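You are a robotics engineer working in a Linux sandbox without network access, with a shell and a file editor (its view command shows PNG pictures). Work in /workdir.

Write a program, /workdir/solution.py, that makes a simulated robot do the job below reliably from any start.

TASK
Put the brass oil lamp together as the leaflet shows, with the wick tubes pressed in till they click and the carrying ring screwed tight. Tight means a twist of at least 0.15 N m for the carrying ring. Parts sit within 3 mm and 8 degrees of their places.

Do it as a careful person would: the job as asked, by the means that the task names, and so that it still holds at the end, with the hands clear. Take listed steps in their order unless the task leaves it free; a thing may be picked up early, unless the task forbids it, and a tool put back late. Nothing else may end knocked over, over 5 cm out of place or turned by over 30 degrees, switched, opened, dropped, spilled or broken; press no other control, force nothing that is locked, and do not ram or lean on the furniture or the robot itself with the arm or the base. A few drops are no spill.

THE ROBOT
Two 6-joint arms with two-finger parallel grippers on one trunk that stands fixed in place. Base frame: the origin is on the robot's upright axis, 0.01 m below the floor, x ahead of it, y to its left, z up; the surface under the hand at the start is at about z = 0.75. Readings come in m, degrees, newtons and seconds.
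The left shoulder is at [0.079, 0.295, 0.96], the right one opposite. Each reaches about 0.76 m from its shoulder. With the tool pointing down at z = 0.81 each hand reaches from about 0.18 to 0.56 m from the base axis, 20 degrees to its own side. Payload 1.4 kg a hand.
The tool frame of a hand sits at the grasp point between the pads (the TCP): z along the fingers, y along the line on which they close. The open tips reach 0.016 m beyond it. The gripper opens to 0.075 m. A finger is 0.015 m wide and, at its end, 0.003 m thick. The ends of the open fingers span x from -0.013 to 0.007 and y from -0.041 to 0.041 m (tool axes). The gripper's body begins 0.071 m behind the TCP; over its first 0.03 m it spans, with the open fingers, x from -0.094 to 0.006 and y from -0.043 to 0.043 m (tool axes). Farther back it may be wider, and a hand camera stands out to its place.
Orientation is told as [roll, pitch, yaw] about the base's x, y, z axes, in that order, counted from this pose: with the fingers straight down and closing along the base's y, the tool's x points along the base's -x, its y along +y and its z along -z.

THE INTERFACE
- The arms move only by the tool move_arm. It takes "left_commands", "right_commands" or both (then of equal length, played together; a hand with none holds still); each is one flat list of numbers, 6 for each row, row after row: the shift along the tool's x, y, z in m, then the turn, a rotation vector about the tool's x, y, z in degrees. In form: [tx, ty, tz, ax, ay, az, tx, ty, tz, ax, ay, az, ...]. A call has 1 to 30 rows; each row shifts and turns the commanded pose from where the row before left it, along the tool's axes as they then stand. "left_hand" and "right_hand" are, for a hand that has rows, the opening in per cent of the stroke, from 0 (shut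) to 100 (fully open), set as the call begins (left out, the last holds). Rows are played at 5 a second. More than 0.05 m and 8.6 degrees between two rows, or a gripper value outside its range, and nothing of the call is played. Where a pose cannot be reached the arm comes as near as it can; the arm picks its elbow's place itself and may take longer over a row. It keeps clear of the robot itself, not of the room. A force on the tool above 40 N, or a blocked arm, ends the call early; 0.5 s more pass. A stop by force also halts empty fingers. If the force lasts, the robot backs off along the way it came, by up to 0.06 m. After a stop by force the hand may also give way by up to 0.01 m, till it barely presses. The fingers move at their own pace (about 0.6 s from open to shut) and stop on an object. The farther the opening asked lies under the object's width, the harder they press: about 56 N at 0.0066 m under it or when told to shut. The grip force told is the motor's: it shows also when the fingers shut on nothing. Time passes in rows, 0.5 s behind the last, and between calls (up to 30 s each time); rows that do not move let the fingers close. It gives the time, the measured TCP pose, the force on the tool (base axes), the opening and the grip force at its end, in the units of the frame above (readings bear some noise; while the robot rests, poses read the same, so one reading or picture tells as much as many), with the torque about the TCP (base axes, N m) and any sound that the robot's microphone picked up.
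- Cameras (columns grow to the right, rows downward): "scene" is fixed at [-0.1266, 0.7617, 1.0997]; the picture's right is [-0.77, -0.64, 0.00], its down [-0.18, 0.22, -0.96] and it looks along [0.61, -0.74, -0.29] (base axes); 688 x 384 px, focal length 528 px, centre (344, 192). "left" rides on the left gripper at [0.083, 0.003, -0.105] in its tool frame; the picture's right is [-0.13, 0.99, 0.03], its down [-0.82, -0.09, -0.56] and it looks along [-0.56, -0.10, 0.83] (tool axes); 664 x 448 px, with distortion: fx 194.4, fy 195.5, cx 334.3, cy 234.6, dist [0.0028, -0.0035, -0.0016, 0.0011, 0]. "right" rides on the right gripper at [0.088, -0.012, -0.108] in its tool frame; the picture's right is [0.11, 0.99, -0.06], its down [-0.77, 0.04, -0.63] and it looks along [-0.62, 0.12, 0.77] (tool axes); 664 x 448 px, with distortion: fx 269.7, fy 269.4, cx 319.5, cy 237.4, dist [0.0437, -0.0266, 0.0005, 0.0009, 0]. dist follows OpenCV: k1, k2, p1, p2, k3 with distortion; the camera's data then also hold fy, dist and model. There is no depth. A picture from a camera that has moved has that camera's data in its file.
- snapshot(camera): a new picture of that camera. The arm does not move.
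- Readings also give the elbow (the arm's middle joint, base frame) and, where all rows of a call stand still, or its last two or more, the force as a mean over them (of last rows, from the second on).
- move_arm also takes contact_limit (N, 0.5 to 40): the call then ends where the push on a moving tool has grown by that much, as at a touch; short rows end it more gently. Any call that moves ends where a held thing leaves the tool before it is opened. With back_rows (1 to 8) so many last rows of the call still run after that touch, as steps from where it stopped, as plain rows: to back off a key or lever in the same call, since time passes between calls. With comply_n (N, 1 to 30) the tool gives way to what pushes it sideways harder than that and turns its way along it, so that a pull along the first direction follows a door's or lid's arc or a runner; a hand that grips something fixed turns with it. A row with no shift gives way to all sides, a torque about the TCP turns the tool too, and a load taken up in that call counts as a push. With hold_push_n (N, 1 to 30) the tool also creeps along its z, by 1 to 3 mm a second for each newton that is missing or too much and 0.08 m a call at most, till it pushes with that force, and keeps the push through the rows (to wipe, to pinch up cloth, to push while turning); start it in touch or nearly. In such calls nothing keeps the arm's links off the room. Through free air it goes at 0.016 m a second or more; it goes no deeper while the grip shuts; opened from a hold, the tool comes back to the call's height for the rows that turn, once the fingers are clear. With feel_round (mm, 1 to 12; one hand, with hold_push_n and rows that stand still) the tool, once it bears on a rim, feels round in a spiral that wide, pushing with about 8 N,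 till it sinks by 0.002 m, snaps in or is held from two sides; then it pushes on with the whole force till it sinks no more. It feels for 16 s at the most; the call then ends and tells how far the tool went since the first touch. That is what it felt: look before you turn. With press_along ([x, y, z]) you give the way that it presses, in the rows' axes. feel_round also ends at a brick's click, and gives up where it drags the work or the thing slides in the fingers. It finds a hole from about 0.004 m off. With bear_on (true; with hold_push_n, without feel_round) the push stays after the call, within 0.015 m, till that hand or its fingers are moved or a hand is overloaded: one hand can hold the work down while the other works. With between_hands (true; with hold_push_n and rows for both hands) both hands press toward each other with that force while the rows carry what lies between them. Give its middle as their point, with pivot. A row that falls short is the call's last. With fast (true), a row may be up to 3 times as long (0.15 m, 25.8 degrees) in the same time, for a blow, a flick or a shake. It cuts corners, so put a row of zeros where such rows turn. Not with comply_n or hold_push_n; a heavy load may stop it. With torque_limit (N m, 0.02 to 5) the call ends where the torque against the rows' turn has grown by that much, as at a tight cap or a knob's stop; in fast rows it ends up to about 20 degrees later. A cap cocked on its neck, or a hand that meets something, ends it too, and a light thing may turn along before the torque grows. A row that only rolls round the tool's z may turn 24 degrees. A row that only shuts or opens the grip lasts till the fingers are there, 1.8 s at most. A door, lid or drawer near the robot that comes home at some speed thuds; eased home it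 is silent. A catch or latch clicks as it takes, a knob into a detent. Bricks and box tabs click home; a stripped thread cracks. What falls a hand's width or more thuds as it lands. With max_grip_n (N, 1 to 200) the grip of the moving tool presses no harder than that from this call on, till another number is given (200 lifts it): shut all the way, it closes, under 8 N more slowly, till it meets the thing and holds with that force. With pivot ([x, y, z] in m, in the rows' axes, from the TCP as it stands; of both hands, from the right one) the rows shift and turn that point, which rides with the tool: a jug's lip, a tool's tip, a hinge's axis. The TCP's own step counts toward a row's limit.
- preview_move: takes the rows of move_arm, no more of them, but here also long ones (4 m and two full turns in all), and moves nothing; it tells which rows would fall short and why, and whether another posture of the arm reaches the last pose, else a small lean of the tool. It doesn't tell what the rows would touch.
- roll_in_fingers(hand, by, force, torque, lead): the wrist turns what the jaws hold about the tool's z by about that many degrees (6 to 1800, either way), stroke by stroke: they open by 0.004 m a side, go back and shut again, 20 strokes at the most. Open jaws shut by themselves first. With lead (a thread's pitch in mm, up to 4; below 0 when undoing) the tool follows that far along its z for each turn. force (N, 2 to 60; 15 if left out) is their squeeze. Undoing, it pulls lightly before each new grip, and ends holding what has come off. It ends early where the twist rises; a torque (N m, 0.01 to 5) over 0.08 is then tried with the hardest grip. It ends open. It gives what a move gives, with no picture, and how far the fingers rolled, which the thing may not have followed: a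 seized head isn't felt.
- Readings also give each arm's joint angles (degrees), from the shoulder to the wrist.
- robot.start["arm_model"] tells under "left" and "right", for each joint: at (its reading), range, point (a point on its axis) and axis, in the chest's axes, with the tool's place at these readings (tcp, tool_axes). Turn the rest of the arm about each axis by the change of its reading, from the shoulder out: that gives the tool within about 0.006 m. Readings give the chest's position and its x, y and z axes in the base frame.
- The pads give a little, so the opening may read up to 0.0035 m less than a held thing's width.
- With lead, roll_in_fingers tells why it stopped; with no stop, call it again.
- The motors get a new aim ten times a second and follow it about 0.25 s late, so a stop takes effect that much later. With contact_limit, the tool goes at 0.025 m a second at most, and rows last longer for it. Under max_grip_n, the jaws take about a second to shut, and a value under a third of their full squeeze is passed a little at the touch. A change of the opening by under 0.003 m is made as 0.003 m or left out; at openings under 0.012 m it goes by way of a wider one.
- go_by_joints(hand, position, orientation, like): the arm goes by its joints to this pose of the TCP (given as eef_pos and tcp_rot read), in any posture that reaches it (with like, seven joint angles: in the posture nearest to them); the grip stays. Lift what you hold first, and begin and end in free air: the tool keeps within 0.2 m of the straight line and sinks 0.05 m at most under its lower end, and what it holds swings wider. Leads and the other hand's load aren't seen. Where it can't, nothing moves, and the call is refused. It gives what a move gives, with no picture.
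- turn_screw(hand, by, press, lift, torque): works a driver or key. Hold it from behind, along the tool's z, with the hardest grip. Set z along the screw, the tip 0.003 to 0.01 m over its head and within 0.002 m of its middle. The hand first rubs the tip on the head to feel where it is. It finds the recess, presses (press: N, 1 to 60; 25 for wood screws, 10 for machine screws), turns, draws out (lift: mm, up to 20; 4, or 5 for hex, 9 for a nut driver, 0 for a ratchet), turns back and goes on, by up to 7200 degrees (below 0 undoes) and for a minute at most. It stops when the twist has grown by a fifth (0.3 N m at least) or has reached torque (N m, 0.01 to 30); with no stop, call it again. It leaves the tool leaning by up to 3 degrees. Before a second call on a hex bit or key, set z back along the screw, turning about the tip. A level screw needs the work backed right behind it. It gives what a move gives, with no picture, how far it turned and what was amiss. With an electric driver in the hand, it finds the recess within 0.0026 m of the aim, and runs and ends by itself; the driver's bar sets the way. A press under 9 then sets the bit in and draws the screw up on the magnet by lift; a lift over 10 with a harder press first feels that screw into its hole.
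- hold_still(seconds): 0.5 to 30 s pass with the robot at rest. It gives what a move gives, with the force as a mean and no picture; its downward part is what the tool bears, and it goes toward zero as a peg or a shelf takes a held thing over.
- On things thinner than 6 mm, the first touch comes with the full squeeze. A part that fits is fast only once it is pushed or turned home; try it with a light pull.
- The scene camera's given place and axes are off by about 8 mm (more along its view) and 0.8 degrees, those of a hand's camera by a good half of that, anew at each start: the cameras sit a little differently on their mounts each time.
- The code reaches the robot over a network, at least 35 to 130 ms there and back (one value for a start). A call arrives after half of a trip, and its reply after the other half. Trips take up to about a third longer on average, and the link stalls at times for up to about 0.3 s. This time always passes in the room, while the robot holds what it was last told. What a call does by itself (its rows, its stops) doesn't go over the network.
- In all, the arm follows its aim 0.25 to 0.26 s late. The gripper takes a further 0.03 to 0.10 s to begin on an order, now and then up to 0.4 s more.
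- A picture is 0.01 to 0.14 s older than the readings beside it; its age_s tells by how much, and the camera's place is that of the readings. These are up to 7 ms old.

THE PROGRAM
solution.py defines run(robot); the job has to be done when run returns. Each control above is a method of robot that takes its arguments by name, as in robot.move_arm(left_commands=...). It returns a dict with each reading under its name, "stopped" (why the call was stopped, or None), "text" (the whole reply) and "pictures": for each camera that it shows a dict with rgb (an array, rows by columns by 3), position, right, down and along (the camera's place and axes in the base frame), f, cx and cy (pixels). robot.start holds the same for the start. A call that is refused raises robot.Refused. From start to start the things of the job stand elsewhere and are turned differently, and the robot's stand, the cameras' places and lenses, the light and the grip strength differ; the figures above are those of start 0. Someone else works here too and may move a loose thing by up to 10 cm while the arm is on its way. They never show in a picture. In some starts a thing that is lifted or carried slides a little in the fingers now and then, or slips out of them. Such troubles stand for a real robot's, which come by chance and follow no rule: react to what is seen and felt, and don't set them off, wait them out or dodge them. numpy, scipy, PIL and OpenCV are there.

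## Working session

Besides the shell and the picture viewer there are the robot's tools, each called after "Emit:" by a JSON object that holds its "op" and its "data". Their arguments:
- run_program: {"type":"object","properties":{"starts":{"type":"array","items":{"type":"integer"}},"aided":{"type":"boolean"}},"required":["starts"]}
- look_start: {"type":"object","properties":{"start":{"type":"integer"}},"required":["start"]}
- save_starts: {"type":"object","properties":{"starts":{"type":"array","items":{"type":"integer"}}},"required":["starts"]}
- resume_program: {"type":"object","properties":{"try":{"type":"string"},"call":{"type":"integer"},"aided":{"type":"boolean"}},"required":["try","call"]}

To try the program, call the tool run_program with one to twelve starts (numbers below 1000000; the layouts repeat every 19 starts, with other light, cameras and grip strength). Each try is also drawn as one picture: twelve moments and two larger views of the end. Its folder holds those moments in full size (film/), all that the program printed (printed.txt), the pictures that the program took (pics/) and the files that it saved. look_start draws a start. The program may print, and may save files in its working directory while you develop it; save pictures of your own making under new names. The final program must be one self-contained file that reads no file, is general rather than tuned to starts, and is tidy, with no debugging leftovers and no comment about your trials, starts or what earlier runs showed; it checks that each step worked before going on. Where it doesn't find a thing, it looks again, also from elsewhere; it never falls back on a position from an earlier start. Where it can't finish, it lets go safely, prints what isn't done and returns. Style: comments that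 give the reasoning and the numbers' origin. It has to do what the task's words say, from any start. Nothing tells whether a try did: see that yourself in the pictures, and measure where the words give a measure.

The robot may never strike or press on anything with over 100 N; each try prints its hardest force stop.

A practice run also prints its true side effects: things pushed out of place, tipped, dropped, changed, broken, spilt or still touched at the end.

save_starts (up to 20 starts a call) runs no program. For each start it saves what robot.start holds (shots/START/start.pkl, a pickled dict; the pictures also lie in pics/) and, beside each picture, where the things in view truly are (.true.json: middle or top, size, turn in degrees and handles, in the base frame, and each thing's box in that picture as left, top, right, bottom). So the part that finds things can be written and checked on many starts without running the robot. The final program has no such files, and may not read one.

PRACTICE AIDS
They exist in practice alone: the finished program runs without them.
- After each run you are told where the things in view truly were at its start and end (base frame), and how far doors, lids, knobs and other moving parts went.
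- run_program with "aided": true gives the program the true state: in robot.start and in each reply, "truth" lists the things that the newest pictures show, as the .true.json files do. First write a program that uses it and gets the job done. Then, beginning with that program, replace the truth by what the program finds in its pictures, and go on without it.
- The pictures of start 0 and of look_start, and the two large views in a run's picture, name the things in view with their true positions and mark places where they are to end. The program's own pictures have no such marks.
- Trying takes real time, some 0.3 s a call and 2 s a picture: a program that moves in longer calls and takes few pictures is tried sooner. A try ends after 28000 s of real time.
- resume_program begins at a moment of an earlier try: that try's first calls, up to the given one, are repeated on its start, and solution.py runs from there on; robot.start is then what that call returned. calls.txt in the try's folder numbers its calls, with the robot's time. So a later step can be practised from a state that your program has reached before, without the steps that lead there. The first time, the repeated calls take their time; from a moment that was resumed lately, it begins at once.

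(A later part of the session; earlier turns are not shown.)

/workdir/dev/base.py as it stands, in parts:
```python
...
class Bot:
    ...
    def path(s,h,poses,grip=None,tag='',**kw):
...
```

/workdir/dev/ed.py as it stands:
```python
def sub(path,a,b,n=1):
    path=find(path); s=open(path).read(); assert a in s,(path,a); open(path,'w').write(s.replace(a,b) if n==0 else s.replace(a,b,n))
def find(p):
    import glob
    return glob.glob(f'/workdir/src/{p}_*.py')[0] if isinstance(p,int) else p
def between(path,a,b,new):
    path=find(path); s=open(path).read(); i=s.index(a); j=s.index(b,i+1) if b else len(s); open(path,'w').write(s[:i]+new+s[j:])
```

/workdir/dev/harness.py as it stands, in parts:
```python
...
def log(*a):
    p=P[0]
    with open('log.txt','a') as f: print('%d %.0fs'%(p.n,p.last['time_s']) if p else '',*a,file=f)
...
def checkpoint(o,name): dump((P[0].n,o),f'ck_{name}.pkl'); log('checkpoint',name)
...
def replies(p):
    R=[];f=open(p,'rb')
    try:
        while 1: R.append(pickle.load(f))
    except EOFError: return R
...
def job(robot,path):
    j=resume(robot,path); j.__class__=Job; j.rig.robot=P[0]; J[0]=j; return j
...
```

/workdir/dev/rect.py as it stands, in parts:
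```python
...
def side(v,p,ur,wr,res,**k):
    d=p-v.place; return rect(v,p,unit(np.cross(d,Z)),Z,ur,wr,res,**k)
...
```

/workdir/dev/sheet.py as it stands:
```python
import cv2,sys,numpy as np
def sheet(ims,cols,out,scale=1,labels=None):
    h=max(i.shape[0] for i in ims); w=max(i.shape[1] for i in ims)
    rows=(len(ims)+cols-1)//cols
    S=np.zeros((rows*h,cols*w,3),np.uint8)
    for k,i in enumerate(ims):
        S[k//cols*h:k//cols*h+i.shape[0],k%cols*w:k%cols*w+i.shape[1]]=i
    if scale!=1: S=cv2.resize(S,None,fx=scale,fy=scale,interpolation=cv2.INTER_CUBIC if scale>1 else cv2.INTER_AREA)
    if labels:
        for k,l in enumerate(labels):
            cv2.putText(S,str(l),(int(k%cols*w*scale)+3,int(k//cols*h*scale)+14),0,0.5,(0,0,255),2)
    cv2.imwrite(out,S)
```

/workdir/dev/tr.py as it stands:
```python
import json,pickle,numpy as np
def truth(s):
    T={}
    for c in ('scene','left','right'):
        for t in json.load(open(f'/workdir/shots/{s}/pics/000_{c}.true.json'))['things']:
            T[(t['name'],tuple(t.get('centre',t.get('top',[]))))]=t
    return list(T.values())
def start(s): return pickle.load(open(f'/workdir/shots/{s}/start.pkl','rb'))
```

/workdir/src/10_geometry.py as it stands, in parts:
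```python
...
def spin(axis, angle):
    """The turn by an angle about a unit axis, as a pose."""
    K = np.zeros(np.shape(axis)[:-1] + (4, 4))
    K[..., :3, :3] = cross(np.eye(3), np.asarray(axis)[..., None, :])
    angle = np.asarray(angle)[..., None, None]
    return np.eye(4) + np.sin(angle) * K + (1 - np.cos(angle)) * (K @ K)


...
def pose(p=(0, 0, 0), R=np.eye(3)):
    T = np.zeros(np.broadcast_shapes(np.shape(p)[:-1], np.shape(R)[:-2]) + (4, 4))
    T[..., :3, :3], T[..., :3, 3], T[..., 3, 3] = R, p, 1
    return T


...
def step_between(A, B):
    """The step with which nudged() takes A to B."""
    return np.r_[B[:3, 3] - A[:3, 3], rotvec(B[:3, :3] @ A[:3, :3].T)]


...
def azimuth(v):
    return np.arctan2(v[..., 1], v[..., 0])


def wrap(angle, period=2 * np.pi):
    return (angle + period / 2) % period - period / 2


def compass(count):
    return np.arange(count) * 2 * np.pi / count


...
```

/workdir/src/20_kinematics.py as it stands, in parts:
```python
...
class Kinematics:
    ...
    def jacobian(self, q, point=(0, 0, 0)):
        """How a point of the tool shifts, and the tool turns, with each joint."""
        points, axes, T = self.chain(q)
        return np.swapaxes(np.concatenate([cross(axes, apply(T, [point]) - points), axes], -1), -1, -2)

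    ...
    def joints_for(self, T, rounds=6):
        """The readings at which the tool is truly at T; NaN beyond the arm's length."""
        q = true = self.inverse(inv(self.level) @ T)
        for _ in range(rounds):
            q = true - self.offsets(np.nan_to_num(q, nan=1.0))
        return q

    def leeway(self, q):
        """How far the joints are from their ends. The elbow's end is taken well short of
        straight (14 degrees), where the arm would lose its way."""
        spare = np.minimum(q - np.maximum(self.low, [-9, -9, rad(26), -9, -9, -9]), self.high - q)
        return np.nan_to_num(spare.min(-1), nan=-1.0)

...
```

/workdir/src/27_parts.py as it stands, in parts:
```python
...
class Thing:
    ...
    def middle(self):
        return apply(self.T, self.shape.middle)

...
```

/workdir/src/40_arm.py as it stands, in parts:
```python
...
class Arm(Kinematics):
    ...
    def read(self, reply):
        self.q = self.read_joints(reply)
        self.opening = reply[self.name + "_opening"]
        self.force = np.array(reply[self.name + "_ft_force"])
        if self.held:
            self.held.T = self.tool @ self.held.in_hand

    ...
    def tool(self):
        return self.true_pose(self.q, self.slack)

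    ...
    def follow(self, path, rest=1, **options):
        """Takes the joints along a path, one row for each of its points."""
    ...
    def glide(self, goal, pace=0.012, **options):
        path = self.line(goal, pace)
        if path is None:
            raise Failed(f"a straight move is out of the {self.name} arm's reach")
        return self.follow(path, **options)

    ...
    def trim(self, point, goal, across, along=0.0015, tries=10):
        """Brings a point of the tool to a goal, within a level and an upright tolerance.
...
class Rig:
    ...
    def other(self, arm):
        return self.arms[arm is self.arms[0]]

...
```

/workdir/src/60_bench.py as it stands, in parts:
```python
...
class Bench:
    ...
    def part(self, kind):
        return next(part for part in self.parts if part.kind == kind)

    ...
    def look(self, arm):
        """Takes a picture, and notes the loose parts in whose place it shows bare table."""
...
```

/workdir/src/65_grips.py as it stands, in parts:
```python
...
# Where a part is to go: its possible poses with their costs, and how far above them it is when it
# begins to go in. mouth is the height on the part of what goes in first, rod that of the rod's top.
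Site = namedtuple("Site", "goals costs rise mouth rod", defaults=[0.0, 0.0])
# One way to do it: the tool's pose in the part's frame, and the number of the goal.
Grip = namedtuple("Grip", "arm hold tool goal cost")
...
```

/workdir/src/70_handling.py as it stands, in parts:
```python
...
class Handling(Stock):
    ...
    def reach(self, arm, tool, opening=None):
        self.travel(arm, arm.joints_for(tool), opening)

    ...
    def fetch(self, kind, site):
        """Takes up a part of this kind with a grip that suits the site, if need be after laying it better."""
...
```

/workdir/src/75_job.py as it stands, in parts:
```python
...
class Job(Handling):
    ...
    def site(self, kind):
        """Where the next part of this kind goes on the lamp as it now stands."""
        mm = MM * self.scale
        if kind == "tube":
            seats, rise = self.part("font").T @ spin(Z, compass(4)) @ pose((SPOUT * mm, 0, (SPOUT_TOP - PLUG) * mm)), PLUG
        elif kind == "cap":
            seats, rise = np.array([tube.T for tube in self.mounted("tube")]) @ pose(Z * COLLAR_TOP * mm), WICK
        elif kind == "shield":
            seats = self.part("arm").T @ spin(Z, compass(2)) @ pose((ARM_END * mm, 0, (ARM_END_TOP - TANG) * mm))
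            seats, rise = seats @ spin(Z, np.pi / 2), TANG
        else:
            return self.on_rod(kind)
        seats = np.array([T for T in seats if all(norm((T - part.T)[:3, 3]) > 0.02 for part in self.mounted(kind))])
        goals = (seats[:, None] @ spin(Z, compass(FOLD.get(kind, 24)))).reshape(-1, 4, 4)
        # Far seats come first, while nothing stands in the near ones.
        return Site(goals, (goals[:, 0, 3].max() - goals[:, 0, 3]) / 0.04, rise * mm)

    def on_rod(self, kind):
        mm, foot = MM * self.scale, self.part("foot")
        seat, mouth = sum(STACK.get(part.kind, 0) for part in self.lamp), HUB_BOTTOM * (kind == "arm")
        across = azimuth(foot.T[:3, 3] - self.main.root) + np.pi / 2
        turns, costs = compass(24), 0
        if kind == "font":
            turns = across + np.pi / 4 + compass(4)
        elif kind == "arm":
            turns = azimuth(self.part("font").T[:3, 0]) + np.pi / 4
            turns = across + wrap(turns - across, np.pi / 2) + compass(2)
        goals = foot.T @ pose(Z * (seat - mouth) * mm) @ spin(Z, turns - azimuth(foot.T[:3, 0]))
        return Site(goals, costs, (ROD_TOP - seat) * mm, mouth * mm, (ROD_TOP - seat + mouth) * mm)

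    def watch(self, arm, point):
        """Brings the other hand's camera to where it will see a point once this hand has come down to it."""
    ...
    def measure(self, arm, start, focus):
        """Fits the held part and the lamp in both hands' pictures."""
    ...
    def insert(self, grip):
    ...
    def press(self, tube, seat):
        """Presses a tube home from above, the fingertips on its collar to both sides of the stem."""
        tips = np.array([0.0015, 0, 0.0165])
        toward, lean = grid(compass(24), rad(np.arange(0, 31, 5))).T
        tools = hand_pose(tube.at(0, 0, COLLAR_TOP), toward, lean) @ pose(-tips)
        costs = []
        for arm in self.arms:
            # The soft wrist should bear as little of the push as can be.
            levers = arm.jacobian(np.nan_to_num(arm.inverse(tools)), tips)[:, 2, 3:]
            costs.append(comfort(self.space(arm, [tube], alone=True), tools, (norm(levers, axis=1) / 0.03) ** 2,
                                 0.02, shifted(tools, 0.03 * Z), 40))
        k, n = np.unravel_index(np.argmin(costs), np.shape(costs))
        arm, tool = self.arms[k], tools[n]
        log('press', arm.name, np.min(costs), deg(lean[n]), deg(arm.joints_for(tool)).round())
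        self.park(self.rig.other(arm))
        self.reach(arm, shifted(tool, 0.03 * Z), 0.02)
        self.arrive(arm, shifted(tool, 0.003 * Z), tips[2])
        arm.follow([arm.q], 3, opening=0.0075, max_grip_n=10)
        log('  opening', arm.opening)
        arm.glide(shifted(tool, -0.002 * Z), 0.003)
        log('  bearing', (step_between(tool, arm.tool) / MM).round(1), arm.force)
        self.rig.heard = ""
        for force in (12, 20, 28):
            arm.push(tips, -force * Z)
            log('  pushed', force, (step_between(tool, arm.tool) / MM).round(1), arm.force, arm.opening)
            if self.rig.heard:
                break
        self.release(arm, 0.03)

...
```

```bash
cd /workdir && awk '/checkpoint 03font/{f=1} f' runs/028_start14/log.txt | grep -E "plan|missed|trimmed|heard|pushed|checkpoint|closed|press " | cut -c1-170 | awk '!/plan/ || !seen[$1]++' | head -90
```

```text
396 686s checkpoint 03font
396 686s plan tube [0.209 0.242 0.744] None
404 704s plan tube [0.357 0.086 0.744] ('right', 0.65, (0, 0, 15.5), 78, array([ 0.437, -0.057,  0.87 ]))
416 731s   closed 0.0151 [  0.5  -0.9  -0.1 -11.9  -9.6   3.3]
430 753s trimmed True [  0.8  -0.1   2.   -4.7  -9.8 -17.8]
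436 760s press right 0.0007825051622757493 10.0 [33. 39. 67. 62. 91.  7.]
448 784s   pushed 12 [ 0.6 -1.4 -0.2  3.4  6.5 -4.6] [0.6 0.  2.4] 0.0073
449 788s     move_arm {'heard': 'snap'}
449 788s   pushed 20 [ 1.  -1.1 -1.4  3.2  4.1 -3.7] [0.6 0.3 3.3] 0.0073
451 790s checkpoint 04tube
451 790s plan tube [0.209 0.242 0.744] None
459 810s plan tube [0.287 0.103 0.744] ('right', 0.86, (0, 0, 15.5), 80, array([0.383, 0.009, 0.87 ]))
468 830s   closed 0.0153 [ -0.8   0.7  -0.6  -8.3 -10.5   6.1]
484 853s trimmed True [ -0.    0.6   2.9 -14.9   9.6   6.7]
490 859s press right 0.00022959328607050794 10.0 [45. 38. 67. 62. 91.  4.]
499 880s     move_arm {'heard': 'snap'}
499 880s   pushed 12 [-1.4  0.5 -1.4 -7.5 -1.8  4.4] [-0.7 -0.6  1.5] 0.0088
501 883s checkpoint 05tube
501 883s plan tube [0.209 0.242 0.744] None
509 900s plan tube [0.507 0.351 0.745] ('left', 3.75, (0, 0, 15.5), 78, array([ 0.369, -0.112,  0.87 ]))
518 915s   closed 0.0155 [ -0.7  -0.5  -0.6 -12.7  -1.9  -0.7]
534 938s trimmed True [  0.3  -0.3   3.2   6.9   9.  -22.1]
540 945s press right 0.00041957996718365587 10.0 [32. 19. 97. 52. 91.  6.]
549 967s   pushed 12 [-1.8 -2.7 -1.8 -4.1  6.1 -3.8] [-0.3  0.   2.7] 0.0076
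550 971s     move_arm {'heard': 'snap'}
550 971s   pushed 20 [-1.9 -2.8 -2.5 -2.8  7.7 -5. ] [0.4 1.1 2.9] 0.0076
552 973s checkpoint 06tube
560 988s plan tube [0.209 0.242 0.745] None
566 1001s   closed 0.0155 [ 0.1  0.9  0.3 -3.4  2.3  2.4]
578 1025s plan tube [0.351 0.148 0.744] ('left', 0.5, (0, 0, 15.5), 78, array([ 0.315, -0.044,  0.871]))
584 1036s   closed 0.0151 [ 0.2  1.3  1.  -5.2  5.8  5.6]
599 1058s trimmed True [ 0.7 -0.4  3.7 -5.6 -5.1 15.9]
602 1060s missed [ 0.8 -0.4 -1.4  0.6  7.   5. ] [-2.   1.3  2.8]
607 1066s trimmed True [ 0.9 -0.2  2.5  0.4 -6.5  2.6]
613 1072s press right 0.0002521929694305073 10.0 [46. 20. 96. 52. 91.  5.]
623 1093s   pushed 12 [-1.6 -1.3 -2.1 -3.5 15.7 -3.2] [0.4 0.5 1.7] 0.0071
624 1097s     move_arm {'heard': 'snap'}
624 1097s   pushed 20 [-1.7 -1.8 -3.4 -5.9 15.8 -3.5] [-0.6  0.3  3.5] 0.0073
626 1100s checkpoint 07tube
626 1100s plan cap [0.336 0.485 0.749] ('left', 0.37, (0, 0, 9), 28, array([ 0.438, -0.061,  0.891]))
634 1118s plan cap [0.434 0.171 0.749] ('left', 0.37, (0, 0, 9), 28, array([ 0.438, -0.061,  0.891]))
642 1131s   closed 0.0149 [ -0.3   0.4   0.6   3.6 -15.1   1.2]
656 1150s trimmed True [  0.3  -0.3   2.5   5.8 -15.3  -1.6]
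662 1157s checkpoint 08cap
662 1157s plan cap [0.336 0.485 0.749] ('left', 0.33, (0, 0, 9), 24, array([0.388, 0.009, 0.891]))
670 1174s plan cap [0.498 0.157 0.749] ('left', 0.33, (0, 0, 9), 24, array([0.388, 0.009, 0.891]))
676 1186s   closed 0.0145 [-0.2 -0.1  0.6  5.5 -4.1  0.5]
688 1202s trimmed True [-0.2 -0.5  3.7 -5.9 -9.7  2.1]
694 1208s checkpoint 09cap
694 1208s plan cap [0.336 0.485 0.749] ('left', 0.38, (0, 0, 9), 28, array([ 0.367, -0.11 ,  0.891]))
702 1226s plan cap [0.336 0.484 0.75 ] ('left', 0.38, (0, 0, 9), 28, array([ 0.367, -0.11 ,  0.891]))
708 1237s   closed 0.0143 [ 0.4 -0.  -0.3  6.5 -4.6  1.5]
724 1260s trimmed True [ 0.6 -0.8  4.1 -4.   1.5 -5.3]
730 1266s checkpoint 10cap
738 1281s plan cap [0.526 0.307 0.743] ('left', 3.35, (0, 0, 9), 85, array([ 0.317, -0.04 ,  0.891]))
747 1298s   closed 0.0143 [ -0.2  -1.3   0.6 -24.5  -3.5   3.1]
761 1321s trimmed True [ 0.1 -0.4  3.5 -3.1  0.8  4.8]
767 1327s checkpoint 11cap
775 1344s plan lid [ 0.45  -0.424  0.747] ('right', 0.3, (0, 0, 17), 28, array([ 0.377, -0.05 ,  0.887]))
782 1357s   closed 0.0168 [-0.3 -1.1  0.7  6.6 -8.9  1.2]
795 1375s trimmed True [-0.2 -0.2  3.1 -1.8 -9.1 -3.8]
802 1384s checkpoint 12lid
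811 1404s plan arm [ 0.709 -0.06   0.759] ('right', 1.51, (0, 0, 35), 51, array([ 0.376, -0.049,  0.884]))
824 1426s   closed 0.0183 [ 0.2 -1.   0.5  6.8  8.7  2.2]
841 1451s trimmed False [  0.4  -1.    1.6 -23.4 -10.4   7.1]
847 1458s checkpoint 13arm
```

```bash
cd /workdir/dev && python -c "
from tr import *
for s in range(19):
    T=truth(s)
    print(s,*[t['name'].split()[-1][:4]+str([round(x,2) for x in (t.get('centre') or t.get('top'))[:2]]) for t in T if any(k in t['name'] for k in ('foot','ring','shield'))])
"
```

```text
0 foot[0.55, 0.05] shie[0.44, -0.35] shie[0.5, -0.34]
1 foot[0.4, 0.02] shie[0.37, -0.3] shie[0.43, -0.29]
2 foot[0.61, 0.01] shie[0.56, -0.35] shie[0.62, -0.36]
3 foot[0.54, -0.06] shie[0.44, -0.4] shie[0.5, -0.38]
4 foot[0.47, -0.08] shie[0.33, -0.46] shie[0.37, -0.49]
5 foot[0.41, -0.05] shie[0.38, -0.31] shie[0.43, -0.3]
6 foot[0.45, 0.04] shie[0.43, -0.31] shie[0.49, -0.29]
7 foot[0.47, -0.09] shie[0.34, -0.39] shie[0.39, -0.4]
8 foot[0.48, 0.06] shie[0.43, -0.31] shie[0.47, -0.34]
9 foot[0.54, -0.07] shie[0.34, -0.39] shie[0.4, -0.4]
10 foot[0.43, -0.21] shie[0.31, -0.47] shie[0.37, -0.5]
11 foot[0.51, 0.04] shie[0.46, -0.31] shie[0.52, -0.31] ring[0.4, -0.3]
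12 foot[0.53, 0.04] shie[0.44, -0.29] shie[0.5, -0.29]
13 foot[0.53, -0.02] shie[0.42, -0.33] shie[0.48, -0.33]
14 foot[0.47, 0.02] shie[0.5, -0.32] shie[0.56, -0.31]
15 foot[0.48, -0.1] shie[0.36, -0.42] shie[0.41, -0.45]
16 foot[0.5, -0.05] shie[0.39, -0.38] shie[0.44, -0.35]
17 foot[0.57, -0.17] shie[0.45, -0.45] shie[0.51, -0.45]
18 foot[0.46, 0.01] shie[0.41, -0.37] shie[0.45, -0.33]
```

```bash
cd /workdir/dev && python - <<'E'
from ed import *
sub(65,'Site = namedtuple("Site", "goals costs rise mouth rod", defaults=[0.0, 0.0])','Site = namedtuple("Site", "goals costs rise mouth rod arm", defaults=[0.0, 0.0, None])')
sub(65,"rod that of the rod's top.\n","rod that of the rod's top.\n# arm, if given, is the only one that will do.\n")
sub(70,"        for arm in self.arms:\n            if norm(thing.middle[:2]","        for arm in [site.arm] if site.arm else self.arms:\n            if norm(thing.middle[:2]")
sub(75,"""compass(2)
        goals = foot.T""","""compass(2)
        elif kind == "ring":   # so that the first stroke, made before letting go, is a long one
            turns = across - rad(35) + compass(2)
        goals = foot.T""")
sub(75,"(ROD_TOP - seat + mouth) * mm)","(ROD_TOP - seat + mouth) * mm,\n                    self.main if kind == \"ring\" else None)")
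E
cd .. && cat > solution.py <<'E'
import sys; sys.path.insert(0,'/workdir/dev')
from rect import *
@guarded
def run(robot):
    self=j=job(robot,'028_start14/ck_13arm.pkl')
    grip=j.fetch('ring',j.site('ring')); arm,thing=grip.arm,grip.arm.held; j.grip=grip
    rise=j.site('ring').rise
    def at(height): return self.site(thing.kind).goals[grip.goal] @ pose(Z * height)
    above = at(rise + 0.02) @ inv(thing.in_hand)
    self.reach(arm, above); entry=at(rise)[:3,3]; log(deg(arm.q))
    self.watch(arm, entry); self.measure(arm, 0.002, entry + 0.01 * Z)
    arm.glide(at(rise + 0.004) @ inv(thing.in_hand), 0.005)
    self.measure(arm, 0.001, entry)
    point = thing.in_hand[:3,3]; way = arm.jacobian(arm.q, point)[:3, 1]
    ok = arm.trim(point, at(rise)[:3,3] + 0.003 * way / way[2], 0.4 * MM, tries=6)
    log('trimmed', ok, (step_between(at(rise), thing.T) / MM).round(1),rise)
    checkpoint(j,'hover')
    arm.follow(arm.q + np.outer(np.linspace(0, 0.012, 6)[1:] / -way[2], np.eye(6)[1]))
    log('entered', (step_between(at(rise), thing.T) / MM).round(1), arm.force)
    self.measure(arm, 0.001, entry); log('now', (step_between(at(rise), thing.T) / MM).round(1))
    checkpoint(j,'on')
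    turns=rad(np.arange(-200,100,5)); T=at(rise)@spin(Z,turns)@inv(thing.in_hand); q=arm.joints_for(T)
    log(deg(turns[arm.leeway(q)>.03]).round()[[0,-1]]); log(deg(q[::4]).round(), thing.in_hand)
E
```

```text
(no output)
```

Emit:
{"op": "resume_program", "data": {"try": "028_start14", "call": 847}}

```text
start 14: the program ran to its end; ended at 1508 s after 30 calls; force stops 0; side effects: lamp finial is still touched; picture: runs/029_start14/film.png
truly, at the start (base frame, m): lamp foot middle [0.466, 0.017, 0.84], turned -89.0 degrees; brass baluster middle [0.597, 0.005, 0.76], turned -157.0 degrees; drip dish middle [0.487, 0.241, 0.748], turned -67.0 degrees; ribbed ball middle [0.437, 0.335, 0.749], turned -149.0 degrees; four-spout oil font middle [0.427, -0.194, 0.756], turned 113.0 degrees; font lid middle [0.317, -0.083, 0.749], turned -123.0 degrees; snuffer cap middle [0.33, 0.478, 0.751], turned -128.0 degrees; snuffer cap middle [0.496, 0.152, 0.751], turned -135.0 degrees; snuffer cap middle [0.522, 0.303, 0.745], turned -9.0 degrees; snuffer cap middle [0.431, 0.165, 0.751], turned 158.0 degrees; shade arm middle [0.709, -0.063, 0.759], turned -145.0 degrees; brass shield middle [0.497, -0.319, 0.78], turned -173.0 degrees; brass shield middle [0.556, -0.313, 0.78], turned -77.0 degrees; wick tube middle [0.502, 0.346, 0.746], turned 131.0 degrees; wick tube middle [0.205, 0.234, 0.746], turned 176.0 degrees; wick tube middle [0.354, 0.08, 0.746], turned 175.0 degrees
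truly, at the end (base frame, m): lamp foot middle [0.376, -0.056, 0.84], turned -91.0 degrees; brass baluster middle [0.377, -0.056, 0.788], turned -141.0 degrees; drip dish middle [0.376, -0.056, 0.82], turned -67.0 degrees; ribbed ball middle [0.376, -0.056, 0.841], turned -176.0 degrees; four-spout oil font middle [0.376, -0.056, 0.87], turned 123.0 degrees; font lid middle [0.376, -0.056, 0.9], turned -121.0 degrees; snuffer cap middle [0.363, -0.116, 0.907], turned 146.0 degrees; snuffer cap middle [0.39, 0.004, 0.907], turned -161.0 degrees; snuffer cap middle [0.316, -0.043, 0.907], turned 145.0 degrees; snuffer cap middle [0.435, -0.069, 0.907], turned 126.0 degrees; shade arm middle [0.376, -0.056, 0.907], turned -57.0 degrees; brass shield middle [0.497, -0.319, 0.78], turned -173.0 degrees; brass shield middle [0.556, -0.313, 0.78], turned -77.0 degrees; wick tube middle [0.363, -0.115, 0.89], turned 155.0 degrees; wick tube middle [0.317, -0.043, 0.89], turned 176.0 degrees; wick tube middle [0.436, -0.069, 0.89], turned -144.0 degrees
```

```bash
cd /workdir && ./lg 60 && ./sh . 0 9999 1.2
```

```text
== /workdir/runs/029_start14
855 1474s refit ring [ 0.5 -0.2 -0.7] [0.41 0.41]
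855 1474s plan ring [ 0.455 -0.304  0.781] ('right', 0.24, (0, 0, 35), 16, array([ 0.377, -0.05 ,  0.926]))
858 1479s refit ring [-0.4  0.8  0.2] [0.42 0.41 0.45]
859 1482s   arrived [-0.2 -0.8  0.5]
860 1484s   closed 0.0057 [ 0.2 -1.4  2.6 -3.   3.6 -4.5]
863 1491s [ 37.7848  23.8728  68.8033  76.1141  78.4787 -50.4859]
868 1498s measure [-0.5 -0.8  2.5 16.7  4.2 -3.9] lamp [ 0.2 -0.4 -0.6 -9.6] [0.36 0.44] [0.3 0.6 0.5]
871 1501s measure [ 0.  -0.3 -0.6 -3.9 -4.8  0.7] lamp [-0.3 -0.5  0.5  8.8] [0.17 0.39] [0.3 0.5 0.4]
874 1505s trimmed True [ 0.3 -0.3  3.2  6.2  7.7 -7. ] 0.015093600000000016
874 1505s checkpoint hover
875 1507s entered [ 0.2 -0.4 -4.1 -5.5 20.4 -6.9] [-2.5 -2.1  1. ]
877 1507s measure [-0.6  1.2  0.7 22.5 -0.8  8.5] lamp [ 0.2 -0.3 -0.2 -4.2] [0.24 0.31] [0.3 0.4 0.4]
877 1507s now [-0.6  1.1 -3.1 16.9 19.6  2.8]
877 1507s checkpoint on
877 1507s [-160.   45.]
877 1507s [[  39.   32.   63.   95.   99.  151.]
 [  39.   30.   65.   91.  102.  131.]
 [  39.   28.   67.   86.  104.  111.]
 [  39.   26.   70.   80.  105.   90.]
 [  39.   25.   73.   74.  103.   69.]
 [  39.   23.   75.   70.  101.   49.]
 [  39.   22.   76.   66.   97.   29.]
 [  38.   22.   77.   65.   92.    9.]
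 [  38.   22.   76.   66.   87.  -10.]
 [  38.   23.   75.   68.   83.  -30.]
 [  38.   25.   73.   72.   80.  -50.]
 [  38.   26.   70.   78.   78.  -70.]
 [  38.   28.   67.   83.   78.  -91.]
 [  38.   30.   65.   89.   79. -111.]
 [  39.   32.   62.   93.   82. -131.]] [[-0.9724  0.0063 -0.2334  0.0019]
 [ 0.0057  1.      0.0032  0.0011]
 [ 0.2334  0.0018 -0.9724  0.0378]
 [ 0.      0.      0.      1.    ]]
/workdir/runs/029_start14 11
```

View /workdir/tmp/s.png

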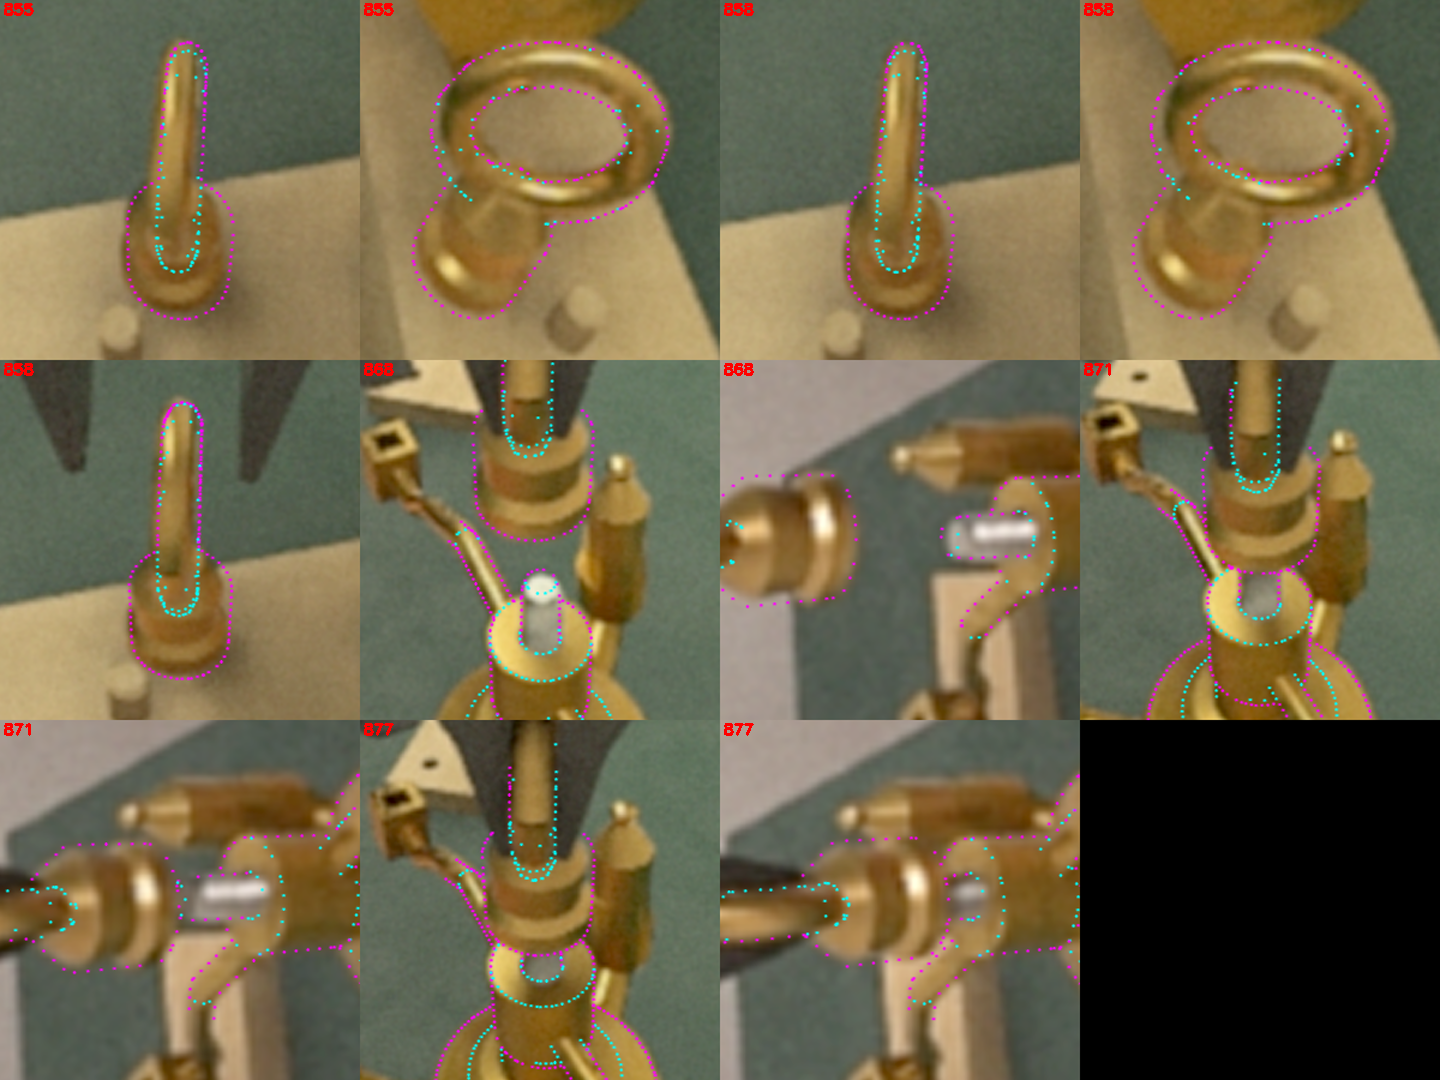

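```bash
cd /workdir && cat > solution.py <<'E'
import sys; sys.path.insert(0,'/workdir/dev')
from rect import *
@guarded
def run(robot):
    self=j=job(robot,'029_start14/ck_on.pkl'); arm=j.main; ring=arm.held; foot=j.part('foot'); W=j.rig.other(arm)
    seat=j.site('ring').goals[0]; line=azimuth(seat[:3,3]-arm.root)
    def pic(n):
        v=j.look(W); cv2.imwrite('side_%02d.png'%n,side(v,seat[:3,3],(-16,16),(-6,40),.1,step=5,gamma=.7,lines=False))
    pic(0)
    H=inv(ring.in_hand); H=spin(Z,-azimuth(H[:3,2]))@H
    def tools(a,h): return pose(seat[:3,3]+Z*h)@spin(Z,line+a)@H
    def now():
        T=arm.tool@inv(H); return wrap(azimuth(T[:3,0])-line),T[2,3]-seat[2,3],((T[:2,3]-seat[:2,3])/MM).round(1)
    arm.held=None
    for k in range(8):
        a,h,_=now()
        path=arm.joints_for(tools(np.linspace(a,-np.pi/2,int((a+np.pi/2)/rad(8))+2)[1:],h-0.003))
        r=arm.follow(path,2,torque_limit=0.15)
        a,h,xy=now(); log('stroke',k,round(deg(a),1),round(h/MM,1),xy,'lag',((path[-1]-arm.q)*1e3).round(),r['right_torque'],arm.force,arm.opening)
        arm.follow([arm.q],1,opening=.05); pic(k+1)
        path=arm.joints_for(tools(np.linspace(a,np.pi/2,24)[1:],h))
        arm.follow(path,2); log('  back',*now())
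        arm.follow([arm.q],3,opening=0,max_grip_n=20); log('  shut',*now(),arm.opening)
        if k in (0,7): checkpoint(j,'s%d'%k)
E
```

```text
(no output)
```

Emit:
{"op": "resume_program", "data": {"try": "029_start14", "call": 877}}

```text
start 14: the program ran to its end; ended at 1513 s after 2 calls; force stops 0; side effects: lamp finial is still touched; picture: runs/030_start14/film.png
truly, at the start (base frame, m): lamp foot middle [0.466, 0.017, 0.84], turned -89.0 degrees; brass baluster middle [0.597, 0.005, 0.76], turned -157.0 degrees; drip dish middle [0.487, 0.241, 0.748], turned -67.0 degrees; ribbed ball middle [0.437, 0.335, 0.749], turned -149.0 degrees; four-spout oil font middle [0.427, -0.194, 0.756], turned 113.0 degrees; font lid middle [0.317, -0.083, 0.749], turned -123.0 degrees; snuffer cap middle [0.33, 0.478, 0.751], turned -128.0 degrees; snuffer cap middle [0.496, 0.152, 0.751], turned -135.0 degrees; snuffer cap middle [0.522, 0.303, 0.745], turned -9.0 degrees; snuffer cap middle [0.431, 0.165, 0.751], turned 158.0 degrees; shade arm middle [0.709, -0.063, 0.759], turned -145.0 degrees; brass shield middle [0.497, -0.319, 0.78], turned -173.0 degrees; brass shield middle [0.556, -0.313, 0.78], turned -77.0 degrees; wick tube middle [0.502, 0.346, 0.746], turned 131.0 degrees; wick tube middle [0.205, 0.234, 0.746], turned 176.0 degrees; wick tube middle [0.354, 0.08, 0.746], turned 175.0 degrees
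truly, at the end (base frame, m): lamp foot middle [0.376, -0.056, 0.84], turned -91.0 degrees; brass baluster middle [0.377, -0.056, 0.788], turned -141.0 degrees; drip dish middle [0.376, -0.056, 0.82], turned -67.0 degrees; ribbed ball middle [0.376, -0.056, 0.841], turned -176.0 degrees; four-spout oil font middle [0.376, -0.056, 0.87], turned 123.0 degrees; font lid middle [0.376, -0.056, 0.9], turned -121.0 degrees; snuffer cap middle [0.363, -0.116, 0.907], turned 146.0 degrees; snuffer cap middle [0.39, 0.004, 0.907], turned -161.0 degrees; snuffer cap middle [0.316, -0.043, 0.907], turned 145.0 degrees; snuffer cap middle [0.435, -0.069, 0.907], turned 126.0 degrees; shade arm middle [0.376, -0.056, 0.907], turned -57.0 degrees; brass shield middle [0.497, -0.319, 0.78], turned -173.0 degrees; brass shield middle [0.556, -0.313, 0.78], turned -77.0 degrees; wick tube middle [0.364, -0.115, 0.89], turned 155.0 degrees; wick tube middle [0.436, -0.069, 0.89], turned -144.0 degrees; wick tube middle [0.389, 0.004, 0.89], turned -152.0 degrees
```

```bash
cd /workdir && ./lg 60 && python -c "
import sys,glob; sys.path.insert(0,'dev')
from sheet import sheet; import cv2
fs=sorted(glob.glob(sorted(glob.glob('runs/*'))[-1]+'/side_*.png'))
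sheet([cv2.imread(f) for f in fs],5,'tmp/s.png',0.85)
"
```

```text
== /workdir/runs/030_start14
879 1513s     move_arm {'stopped': 'stopped in row 18 (right hand): the torque grew by the amount asked; the commanded pose is now the measured one', 'stopped in row 18 (right hand)': 'the torque grew by the amount asked; the commanded pose is now the measured
879 1513s CRASH Failed('the right arm was stopped: stopped in row 18 (right hand): the torque grew by the amount asked; the commanded pose is now the measured one') ['harness.py:49', 'solution.py:18', '40_arm.py:90', '40_arm.py:77']
879 1513s checkpoint crash
```

View /workdir/tmp/s.png

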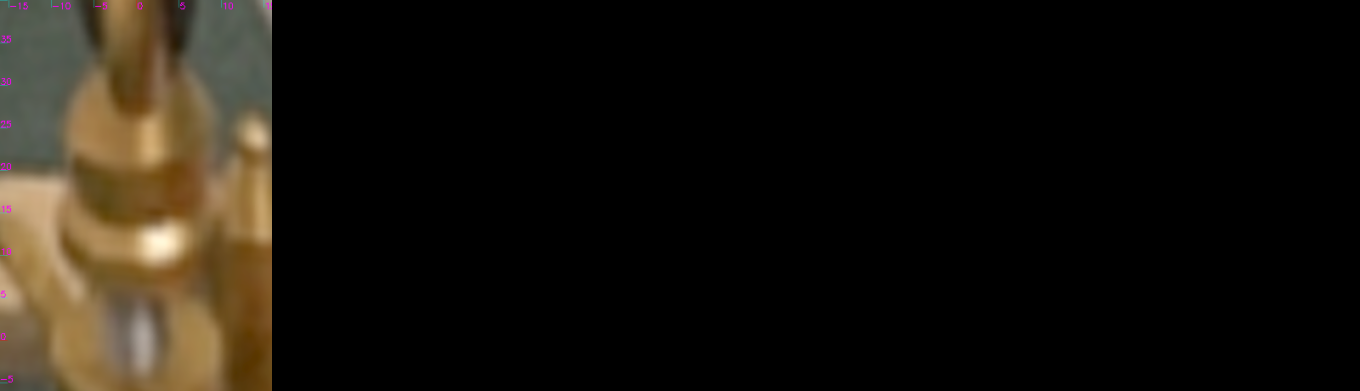

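```bash
cd /workdir && python - <<'E'
import sys; sys.path.insert(0,'dev')
from rect import *
for n,name,k,r in replies('runs/030_start14/replies.pkl'):
    if name=='move_arm': print(r['text'][:1500])
s=open('solution.py').read()
a=s.index("        r=arm.follow(path,2,torque"); b=s.index("        arm.follow([arm.q],1,opening=.05)")
s=s[:a]+"""        for part in np.array_split(path,5 if k<2 else 1):
            r=arm.follow(part,2)
            a,h,xy=now(); log('stroke',k,round(deg(a),1),round(h/MM,1),xy,'lag',((part[-1]-arm.q)*1e3).round(),r['right_torque'],arm.force,arm.opening)
            if abs(part[-1]-arm.q)[5]>.03: checkpoint(j,'stuck'); pic(k+1); return
"""+s[b:]
open('solution.py','w').write(s)
E
```

```text
time_s: 1512.9
left_eef_pos: [0.3397, 0.0112, 0.9509]
left_tcp_rot: [55.6, 3.5, -153.1]
left_ft_force: [0.1, 0.3, -0.9]
left_torque: [0.01, -0.03, -0.04]
left_opening: 0.075
left_gripper_force: 0.0
left_joint angles: [47.4, -7.8, 0.0, 144.5, -11.7, 79.1, -101.8]
left_elbow: [0.0491, 0.312, 1.2221]
right_eef_pos: [0.3722, -0.0447, 0.9761]
right_tcp_rot: [3.4, -15.1, -36.3]
right_ft_force: [-0.8, 1.2, -2.2]
right_torque: [-0.08, -0.1, -0.07]
right_opening: 0.0057
right_gripper_force: 26.7
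right_joint angles: [39.0, 25.3, 0.0, 73.3, 74.0, 103.7, 74.0]
right_elbow: [0.1631, -0.2159, 1.1991]
right joints allow a turn about the tool's z of: [40.0, -200.0]
chest position: [-0.0001, 0.0, 0.9598]
chest axes: [[1.0, 0.0, 0.0], [0.0, 1.0, 0.0], [0.0, 0.0, 1.0]]
stopped in row 18 (right hand): the torque grew by the amount asked; the commanded pose is now the measured one
```

Emit:
{"op": "resume_program", "data": {"try": "029_start14", "call": 877}}

```text
start 14: the program ran to its end; ended at 1634 s after 49 calls; force stops 0; side effects: lamp finial is still touched; picture: runs/031_start14/film.png
truly, at the start (base frame, m): lamp foot middle [0.466, 0.017, 0.84], turned -89.0 degrees; brass baluster middle [0.597, 0.005, 0.76], turned -157.0 degrees; drip dish middle [0.487, 0.241, 0.748], turned -67.0 degrees; ribbed ball middle [0.437, 0.335, 0.749], turned -149.0 degrees; four-spout oil font middle [0.427, -0.194, 0.756], turned 113.0 degrees; font lid middle [0.317, -0.083, 0.749], turned -123.0 degrees; snuffer cap middle [0.33, 0.478, 0.751], turned -128.0 degrees; snuffer cap middle [0.496, 0.152, 0.751], turned -135.0 degrees; snuffer cap middle [0.522, 0.303, 0.745], turned -9.0 degrees; snuffer cap middle [0.431, 0.165, 0.751], turned 158.0 degrees; shade arm middle [0.709, -0.063, 0.759], turned -145.0 degrees; brass shield middle [0.497, -0.319, 0.78], turned -173.0 degrees; brass shield middle [0.556, -0.313, 0.78], turned -77.0 degrees; wick tube middle [0.502, 0.346, 0.746], turned 131.0 degrees; wick tube middle [0.205, 0.234, 0.746], turned 176.0 degrees; wick tube middle [0.354, 0.08, 0.746], turned 175.0 degrees
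truly, at the end (base frame, m): lamp foot middle [0.376, -0.056, 0.84], turned -91.0 degrees; brass baluster middle [0.377, -0.056, 0.788], turned -141.0 degrees; drip dish middle [0.376, -0.056, 0.82], turned -67.0 degrees; ribbed ball middle [0.376, -0.057, 0.841], turned -176.0 degrees; four-spout oil font middle [0.376, -0.056, 0.87], turned 123.0 degrees; font lid middle [0.376, -0.056, 0.9], turned -121.0 degrees; snuffer cap middle [0.363, -0.116, 0.907], turned 146.0 degrees; snuffer cap middle [0.39, 0.004, 0.907], turned -161.0 degrees; snuffer cap middle [0.316, -0.043, 0.907], turned 145.0 degrees; snuffer cap middle [0.435, -0.069, 0.907], turned 126.0 degrees; shade arm middle [0.376, -0.056, 0.907], turned -57.0 degrees; brass shield middle [0.497, -0.319, 0.78], turned -173.0 degrees; brass shield middle [0.556, -0.313, 0.78], turned -77.0 degrees; wick tube middle [0.363, -0.115, 0.89], turned 155.0 degrees; wick tube middle [0.317, -0.043, 0.89], turned 176.0 degrees; wick tube middle [0.436, -0.069, 0.89], turned -144.0 degrees
```

```bash
cd /workdir && ./lg 60 && cat > sd <<'E'
#!/usr/bin/env python
import sys,glob; sys.path.insert(0,'/workdir/dev')
from sheet import sheet; import cv2
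fs=sorted(glob.glob(sorted(glob.glob('/workdir/runs/*'))[-1]+'/side_*.png'))
sheet([cv2.imread(f) for f in fs],min(len(fs),9),'/workdir/tmp/s.png',0.5)
E
chmod +x sd; ./sd
```

```text
== /workdir/runs/031_start14
879 1510s stroke 0 25.4 8.8 [-0.5  1. ] lag [-2.  0. -0.  1.  7.  6.] [0.17, -0.24, 0.06] [ 1.9  0.7 -0.2] 0.0057
880 1512s stroke 0 -5.7 8.7 [0.5 0.2] lag [ 1.  6. -9. 10.  6.  1.] [-0.24, 0.14, 0.04] [3.2 4.4 0.8] 0.0057
881 1514s stroke 0 -36.1 7.9 [0.6 1.2] lag [-4.  1. -7. 11. -0.  3.] [-0.12, 0.16, 0.05] [-2.2 -2.3 -1.5] 0.0057
882 1516s stroke 0 -65.9 7.7 [0.7 1. ] lag [ -3.   4. -13.  18.   2.  19.] [0.09, 0.27, 0.22] [-2.4 -3.5 -1.4] 0.0057
883 1517s stroke 0 -89.8 7.9 [ 0.8 -0. ] lag [-0.  1. -7.  9.  1.  5.] [-0.1, -0.01, 0.04] [-2.8 -1.  -1.1] 0.0057
886 1525s   back 1.5752200532417113 0.008108459788497835 [-0.9  1.9]
887 1526s   shut 1.5753778487806063 0.008889126423819893 [-0.4  1.4] 0.0262
887 1526s checkpoint s0
888 1529s stroke 1 51.7 7.8 [-0.9  0.3] lag [-1. 10. -6.  3. -2.  7.] [-0.03, -0.06, 0.03] [ 2.3  2.7 -0.7] 0.0059
889 1531s stroke 1 12.0 7.9 [-1.1  0.6] lag [ 1.  3.  5. -6.  4. -0.] [0.0, -0.22, 0.06] [2.5 2.  1.2] 0.0059
890 1533s stroke 1 -26.9 7.2 [-0.6  1.1] lag [-5.  1.  3. -2.  2.  3.] [-0.06, 0.06, 0.07] [-2.4 -2.5  0.4] 0.0059
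891 1535s stroke 1 -58.3 7.1 [0.  1.4] lag [-4.  5. -5.  7.  3.  4.] [-0.13, 0.12, 0.06] [-2.3 -1.8  0.5] 0.0059
892 1537s stroke 1 -90.0 7.0 [0.5 0.8] lag [-0.  1.  1.  2.  5.  2.] [-0.11, 0.1, 0.05] [-3.8 -0.8 -0.3] 0.0059
895 1544s   back 1.572764515041305 0.006698017477102969 [-2.3  1.9]
896 1545s   shut 1.5758906659123273 0.007085420541415699 [-1.7  1.7] 0.0265
897 1551s stroke 2 -89.5 6.1 [0.5 0.9] lag [-4.  4.  1.  3. -2.  7.] [-0.17, 0.14, 0.07] [-3.4 -2.4 -0.1] 0.0059
900 1558s   back 1.5748450039345805 0.0060324634544642874 [-1.6  2.7]
901 1560s   shut 1.5750184824882716 0.0066496393303766554 [-1.1  2.3] 0.0298
902 1566s stroke 3 -89.7 6.1 [1.1 0.6] lag [-4.  5.  1.  3. -4.  3.] [-0.1, 0.15, 0.05] [-1.9 -2.8 -0.4] 0.0059
905 1573s   back 1.573368213536364 0.005963873787486307 [-1.5  2.3]
906 1575s   shut 1.5739493738422041 0.006386123904185026 [-0.7  2.2] 0.0265
907 1580s stroke 4 -89.5 4.8 [0.5 0.8] lag [-3.  2.  2.  2. -0.  7.] [0.0, 0.04, 0.06] [-2.8 -2.1 -0.5] 0.0059
910 1588s   back 1.5727932828900073 0.0045792457720547075 [-2.3  2.6]
911 1589s   shut 1.5740634643659668 0.0049663626293203755 [-1.5  2.6] 0.0254
912 1595s stroke 5 -89.6 4.9 [0.8 0.6] lag [-4. 10. -4.  7. -4.  4.] [-0.15, 0.19, 0.07] [-1.9 -1.8  0. ] 0.0059
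915 1602s   back 1.5719714592634269 0.004814291958006756 [-1.8  2.3]
916 1604s   shut 1.573357953433229 0.0054609780719688805 [-1.   2.4] 0.0265
917 1610s stroke 6 -89.5 4.1 [0.4 0.9] lag [-4.  2.  2.  2. -0.  7.] [0.0, 0.0, 0.07] [-3.5 -2.5  0.6] 0.0059
920 1618s   back 1.5748718078700126 0.0041478160089861715 [-2.1  2.3]
921 1619s   shut 1.5753160897669183 0.0045630098791275 [-1.6  2.1] 0.0265
922 1625s stroke 7 -89.7 3.3 [1.4 0. ] lag [-2.  4. -1.  5. -4.  5.] [-0.06, 0.1, 0.09] [-2.3 -1.9 -0.6] 0.0059
925 1633s   back 1.5740655308642868 0.003828400703938417 [-1.6  2.2]
926 1634s   shut 1.5743883096302946 0.004318131532183855 [-1.  2.] 0.0262
926 1634s checkpoint s7
```

View /workdir/tmp/s.png

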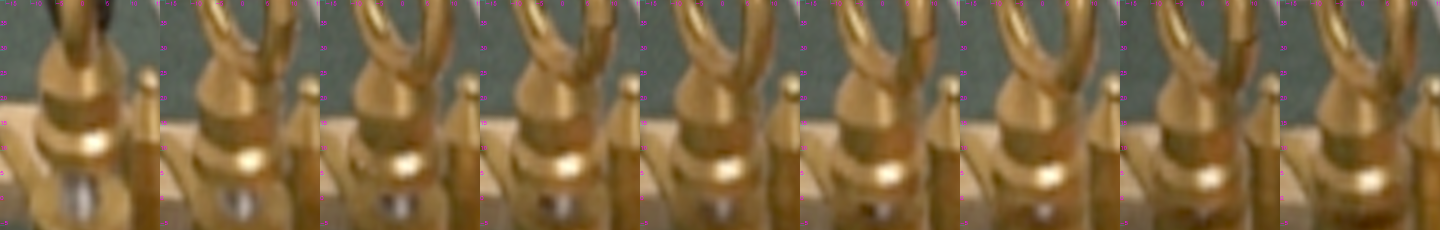

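```bash
cd /workdir && cat > solution.py <<'E'
import sys; sys.path.insert(0,'/workdir/dev')
from rect import *
@guarded
def run(robot):
    self=j=job(robot,'031_start14/ck_s7.pkl'); arm=j.main; ring=j.part('ring'); foot=j.part('foot'); W=j.rig.other(arm)
    seat=j.site('ring').goals[0]; line=azimuth(seat[:3,3]-arm.root)
    def pic(n):
        v=j.look(W); cv2.imwrite('side_%02d.png'%n,side(v,seat[:3,3],(-16,16),(-6,40),.1,step=5,gamma=.7,lines=False))
    H=inv(ring.in_hand); H=spin(Z,-azimuth(H[:3,2]))@H
    def tools(a,h): return pose(seat[:3,3]+Z*h)@spin(Z,line+a)@H
    def now():
        T=arm.tool@inv(H); return wrap(azimuth(T[:3,0])-line),T[2,3]-seat[2,3],((T[:2,3]-seat[:2,3])/MM).round(1)
    for k in range(9):
        a,h,_=now(); checkpoint(j,'t')
        path=arm.joints_for(tools(np.linspace(a,-np.pi/2,61)[1:],h-0.002))
        for part in np.array_split(path,60 if h<.003 else 4):
            r=arm.follow(part,1); lag=(part[-1]-arm.q)[5]
            a,h2,xy=now()
            if lag>.011 or a<-1.55: log('stroke',k,round(deg(a),1),round(h2/MM,1),xy,'lag',((part[-1]-arm.q)*1e3).round(),r['right_torque'][2],arm.opening,r['right_gripper_force'])
            if lag>.09 or arm.opening>.012: checkpoint(j,'stuck'); pic(k+1); return
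        arm.follow([arm.q],1,opening=.05); pic(k+1)
        path=arm.joints_for(tools(np.linspace(a,np.pi/2,24)[1:],h2))
        arm.follow(path,2)
        arm.follow([arm.q],9,opening=0,max_grip_n=20)
E
```

```text
(no output)
```

Emit:
{"op": "resume_program", "data": {"try": "031_start14", "call": 926}}

```text
start 14: the program ran to its end; ended at 2042 s after 329 calls; force stops 0; side effects: lamp finial is still touched; picture: runs/032_start14/film.png
truly, at the start (base frame, m): lamp foot middle [0.466, 0.017, 0.84], turned -89.0 degrees; brass baluster middle [0.597, 0.005, 0.76], turned -157.0 degrees; drip dish middle [0.487, 0.241, 0.748], turned -67.0 degrees; ribbed ball middle [0.437, 0.335, 0.749], turned -149.0 degrees; four-spout oil font middle [0.427, -0.194, 0.756], turned 113.0 degrees; font lid middle [0.317, -0.083, 0.749], turned -123.0 degrees; snuffer cap middle [0.33, 0.478, 0.751], turned -128.0 degrees; snuffer cap middle [0.496, 0.152, 0.751], turned -135.0 degrees; snuffer cap middle [0.522, 0.303, 0.745], turned -9.0 degrees; snuffer cap middle [0.431, 0.165, 0.751], turned 158.0 degrees; shade arm middle [0.709, -0.063, 0.759], turned -145.0 degrees; brass shield middle [0.497, -0.319, 0.78], turned -173.0 degrees; brass shield middle [0.556, -0.313, 0.78], turned -77.0 degrees; wick tube middle [0.502, 0.346, 0.746], turned 131.0 degrees; wick tube middle [0.205, 0.234, 0.746], turned 176.0 degrees; wick tube middle [0.354, 0.08, 0.746], turned 175.0 degrees
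truly, at the end (base frame, m): lamp foot middle [0.376, -0.057, 0.84], turned -91.0 degrees; brass baluster middle [0.377, -0.056, 0.788], turned -142.0 degrees; drip dish middle [0.376, -0.056, 0.82], turned -68.0 degrees; ribbed ball middle [0.376, -0.057, 0.841], turned -177.0 degrees; four-spout oil font middle [0.377, -0.056, 0.87], turned 122.0 degrees; font lid middle [0.376, -0.056, 0.9], turned -122.0 degrees; snuffer cap middle [0.363, -0.116, 0.907], turned 145.0 degrees; snuffer cap middle [0.391, 0.003, 0.907], turned -162.0 degrees; snuffer cap middle [0.317, -0.043, 0.907], turned 144.0 degrees; snuffer cap middle [0.435, -0.07, 0.907], turned 125.0 degrees; shade arm middle [0.376, -0.056, 0.907], turned -58.0 degrees; brass shield middle [0.497, -0.319, 0.78], turned -173.0 degrees; brass shield middle [0.556, -0.313, 0.78], turned -77.0 degrees; wick tube middle [0.363, -0.116, 0.89], turned 154.0 degrees; wick tube middle [0.317, -0.042, 0.89], turned 175.0 degrees; wick tube middle [0.436, -0.07, 0.89], turned -145.0 degrees
```

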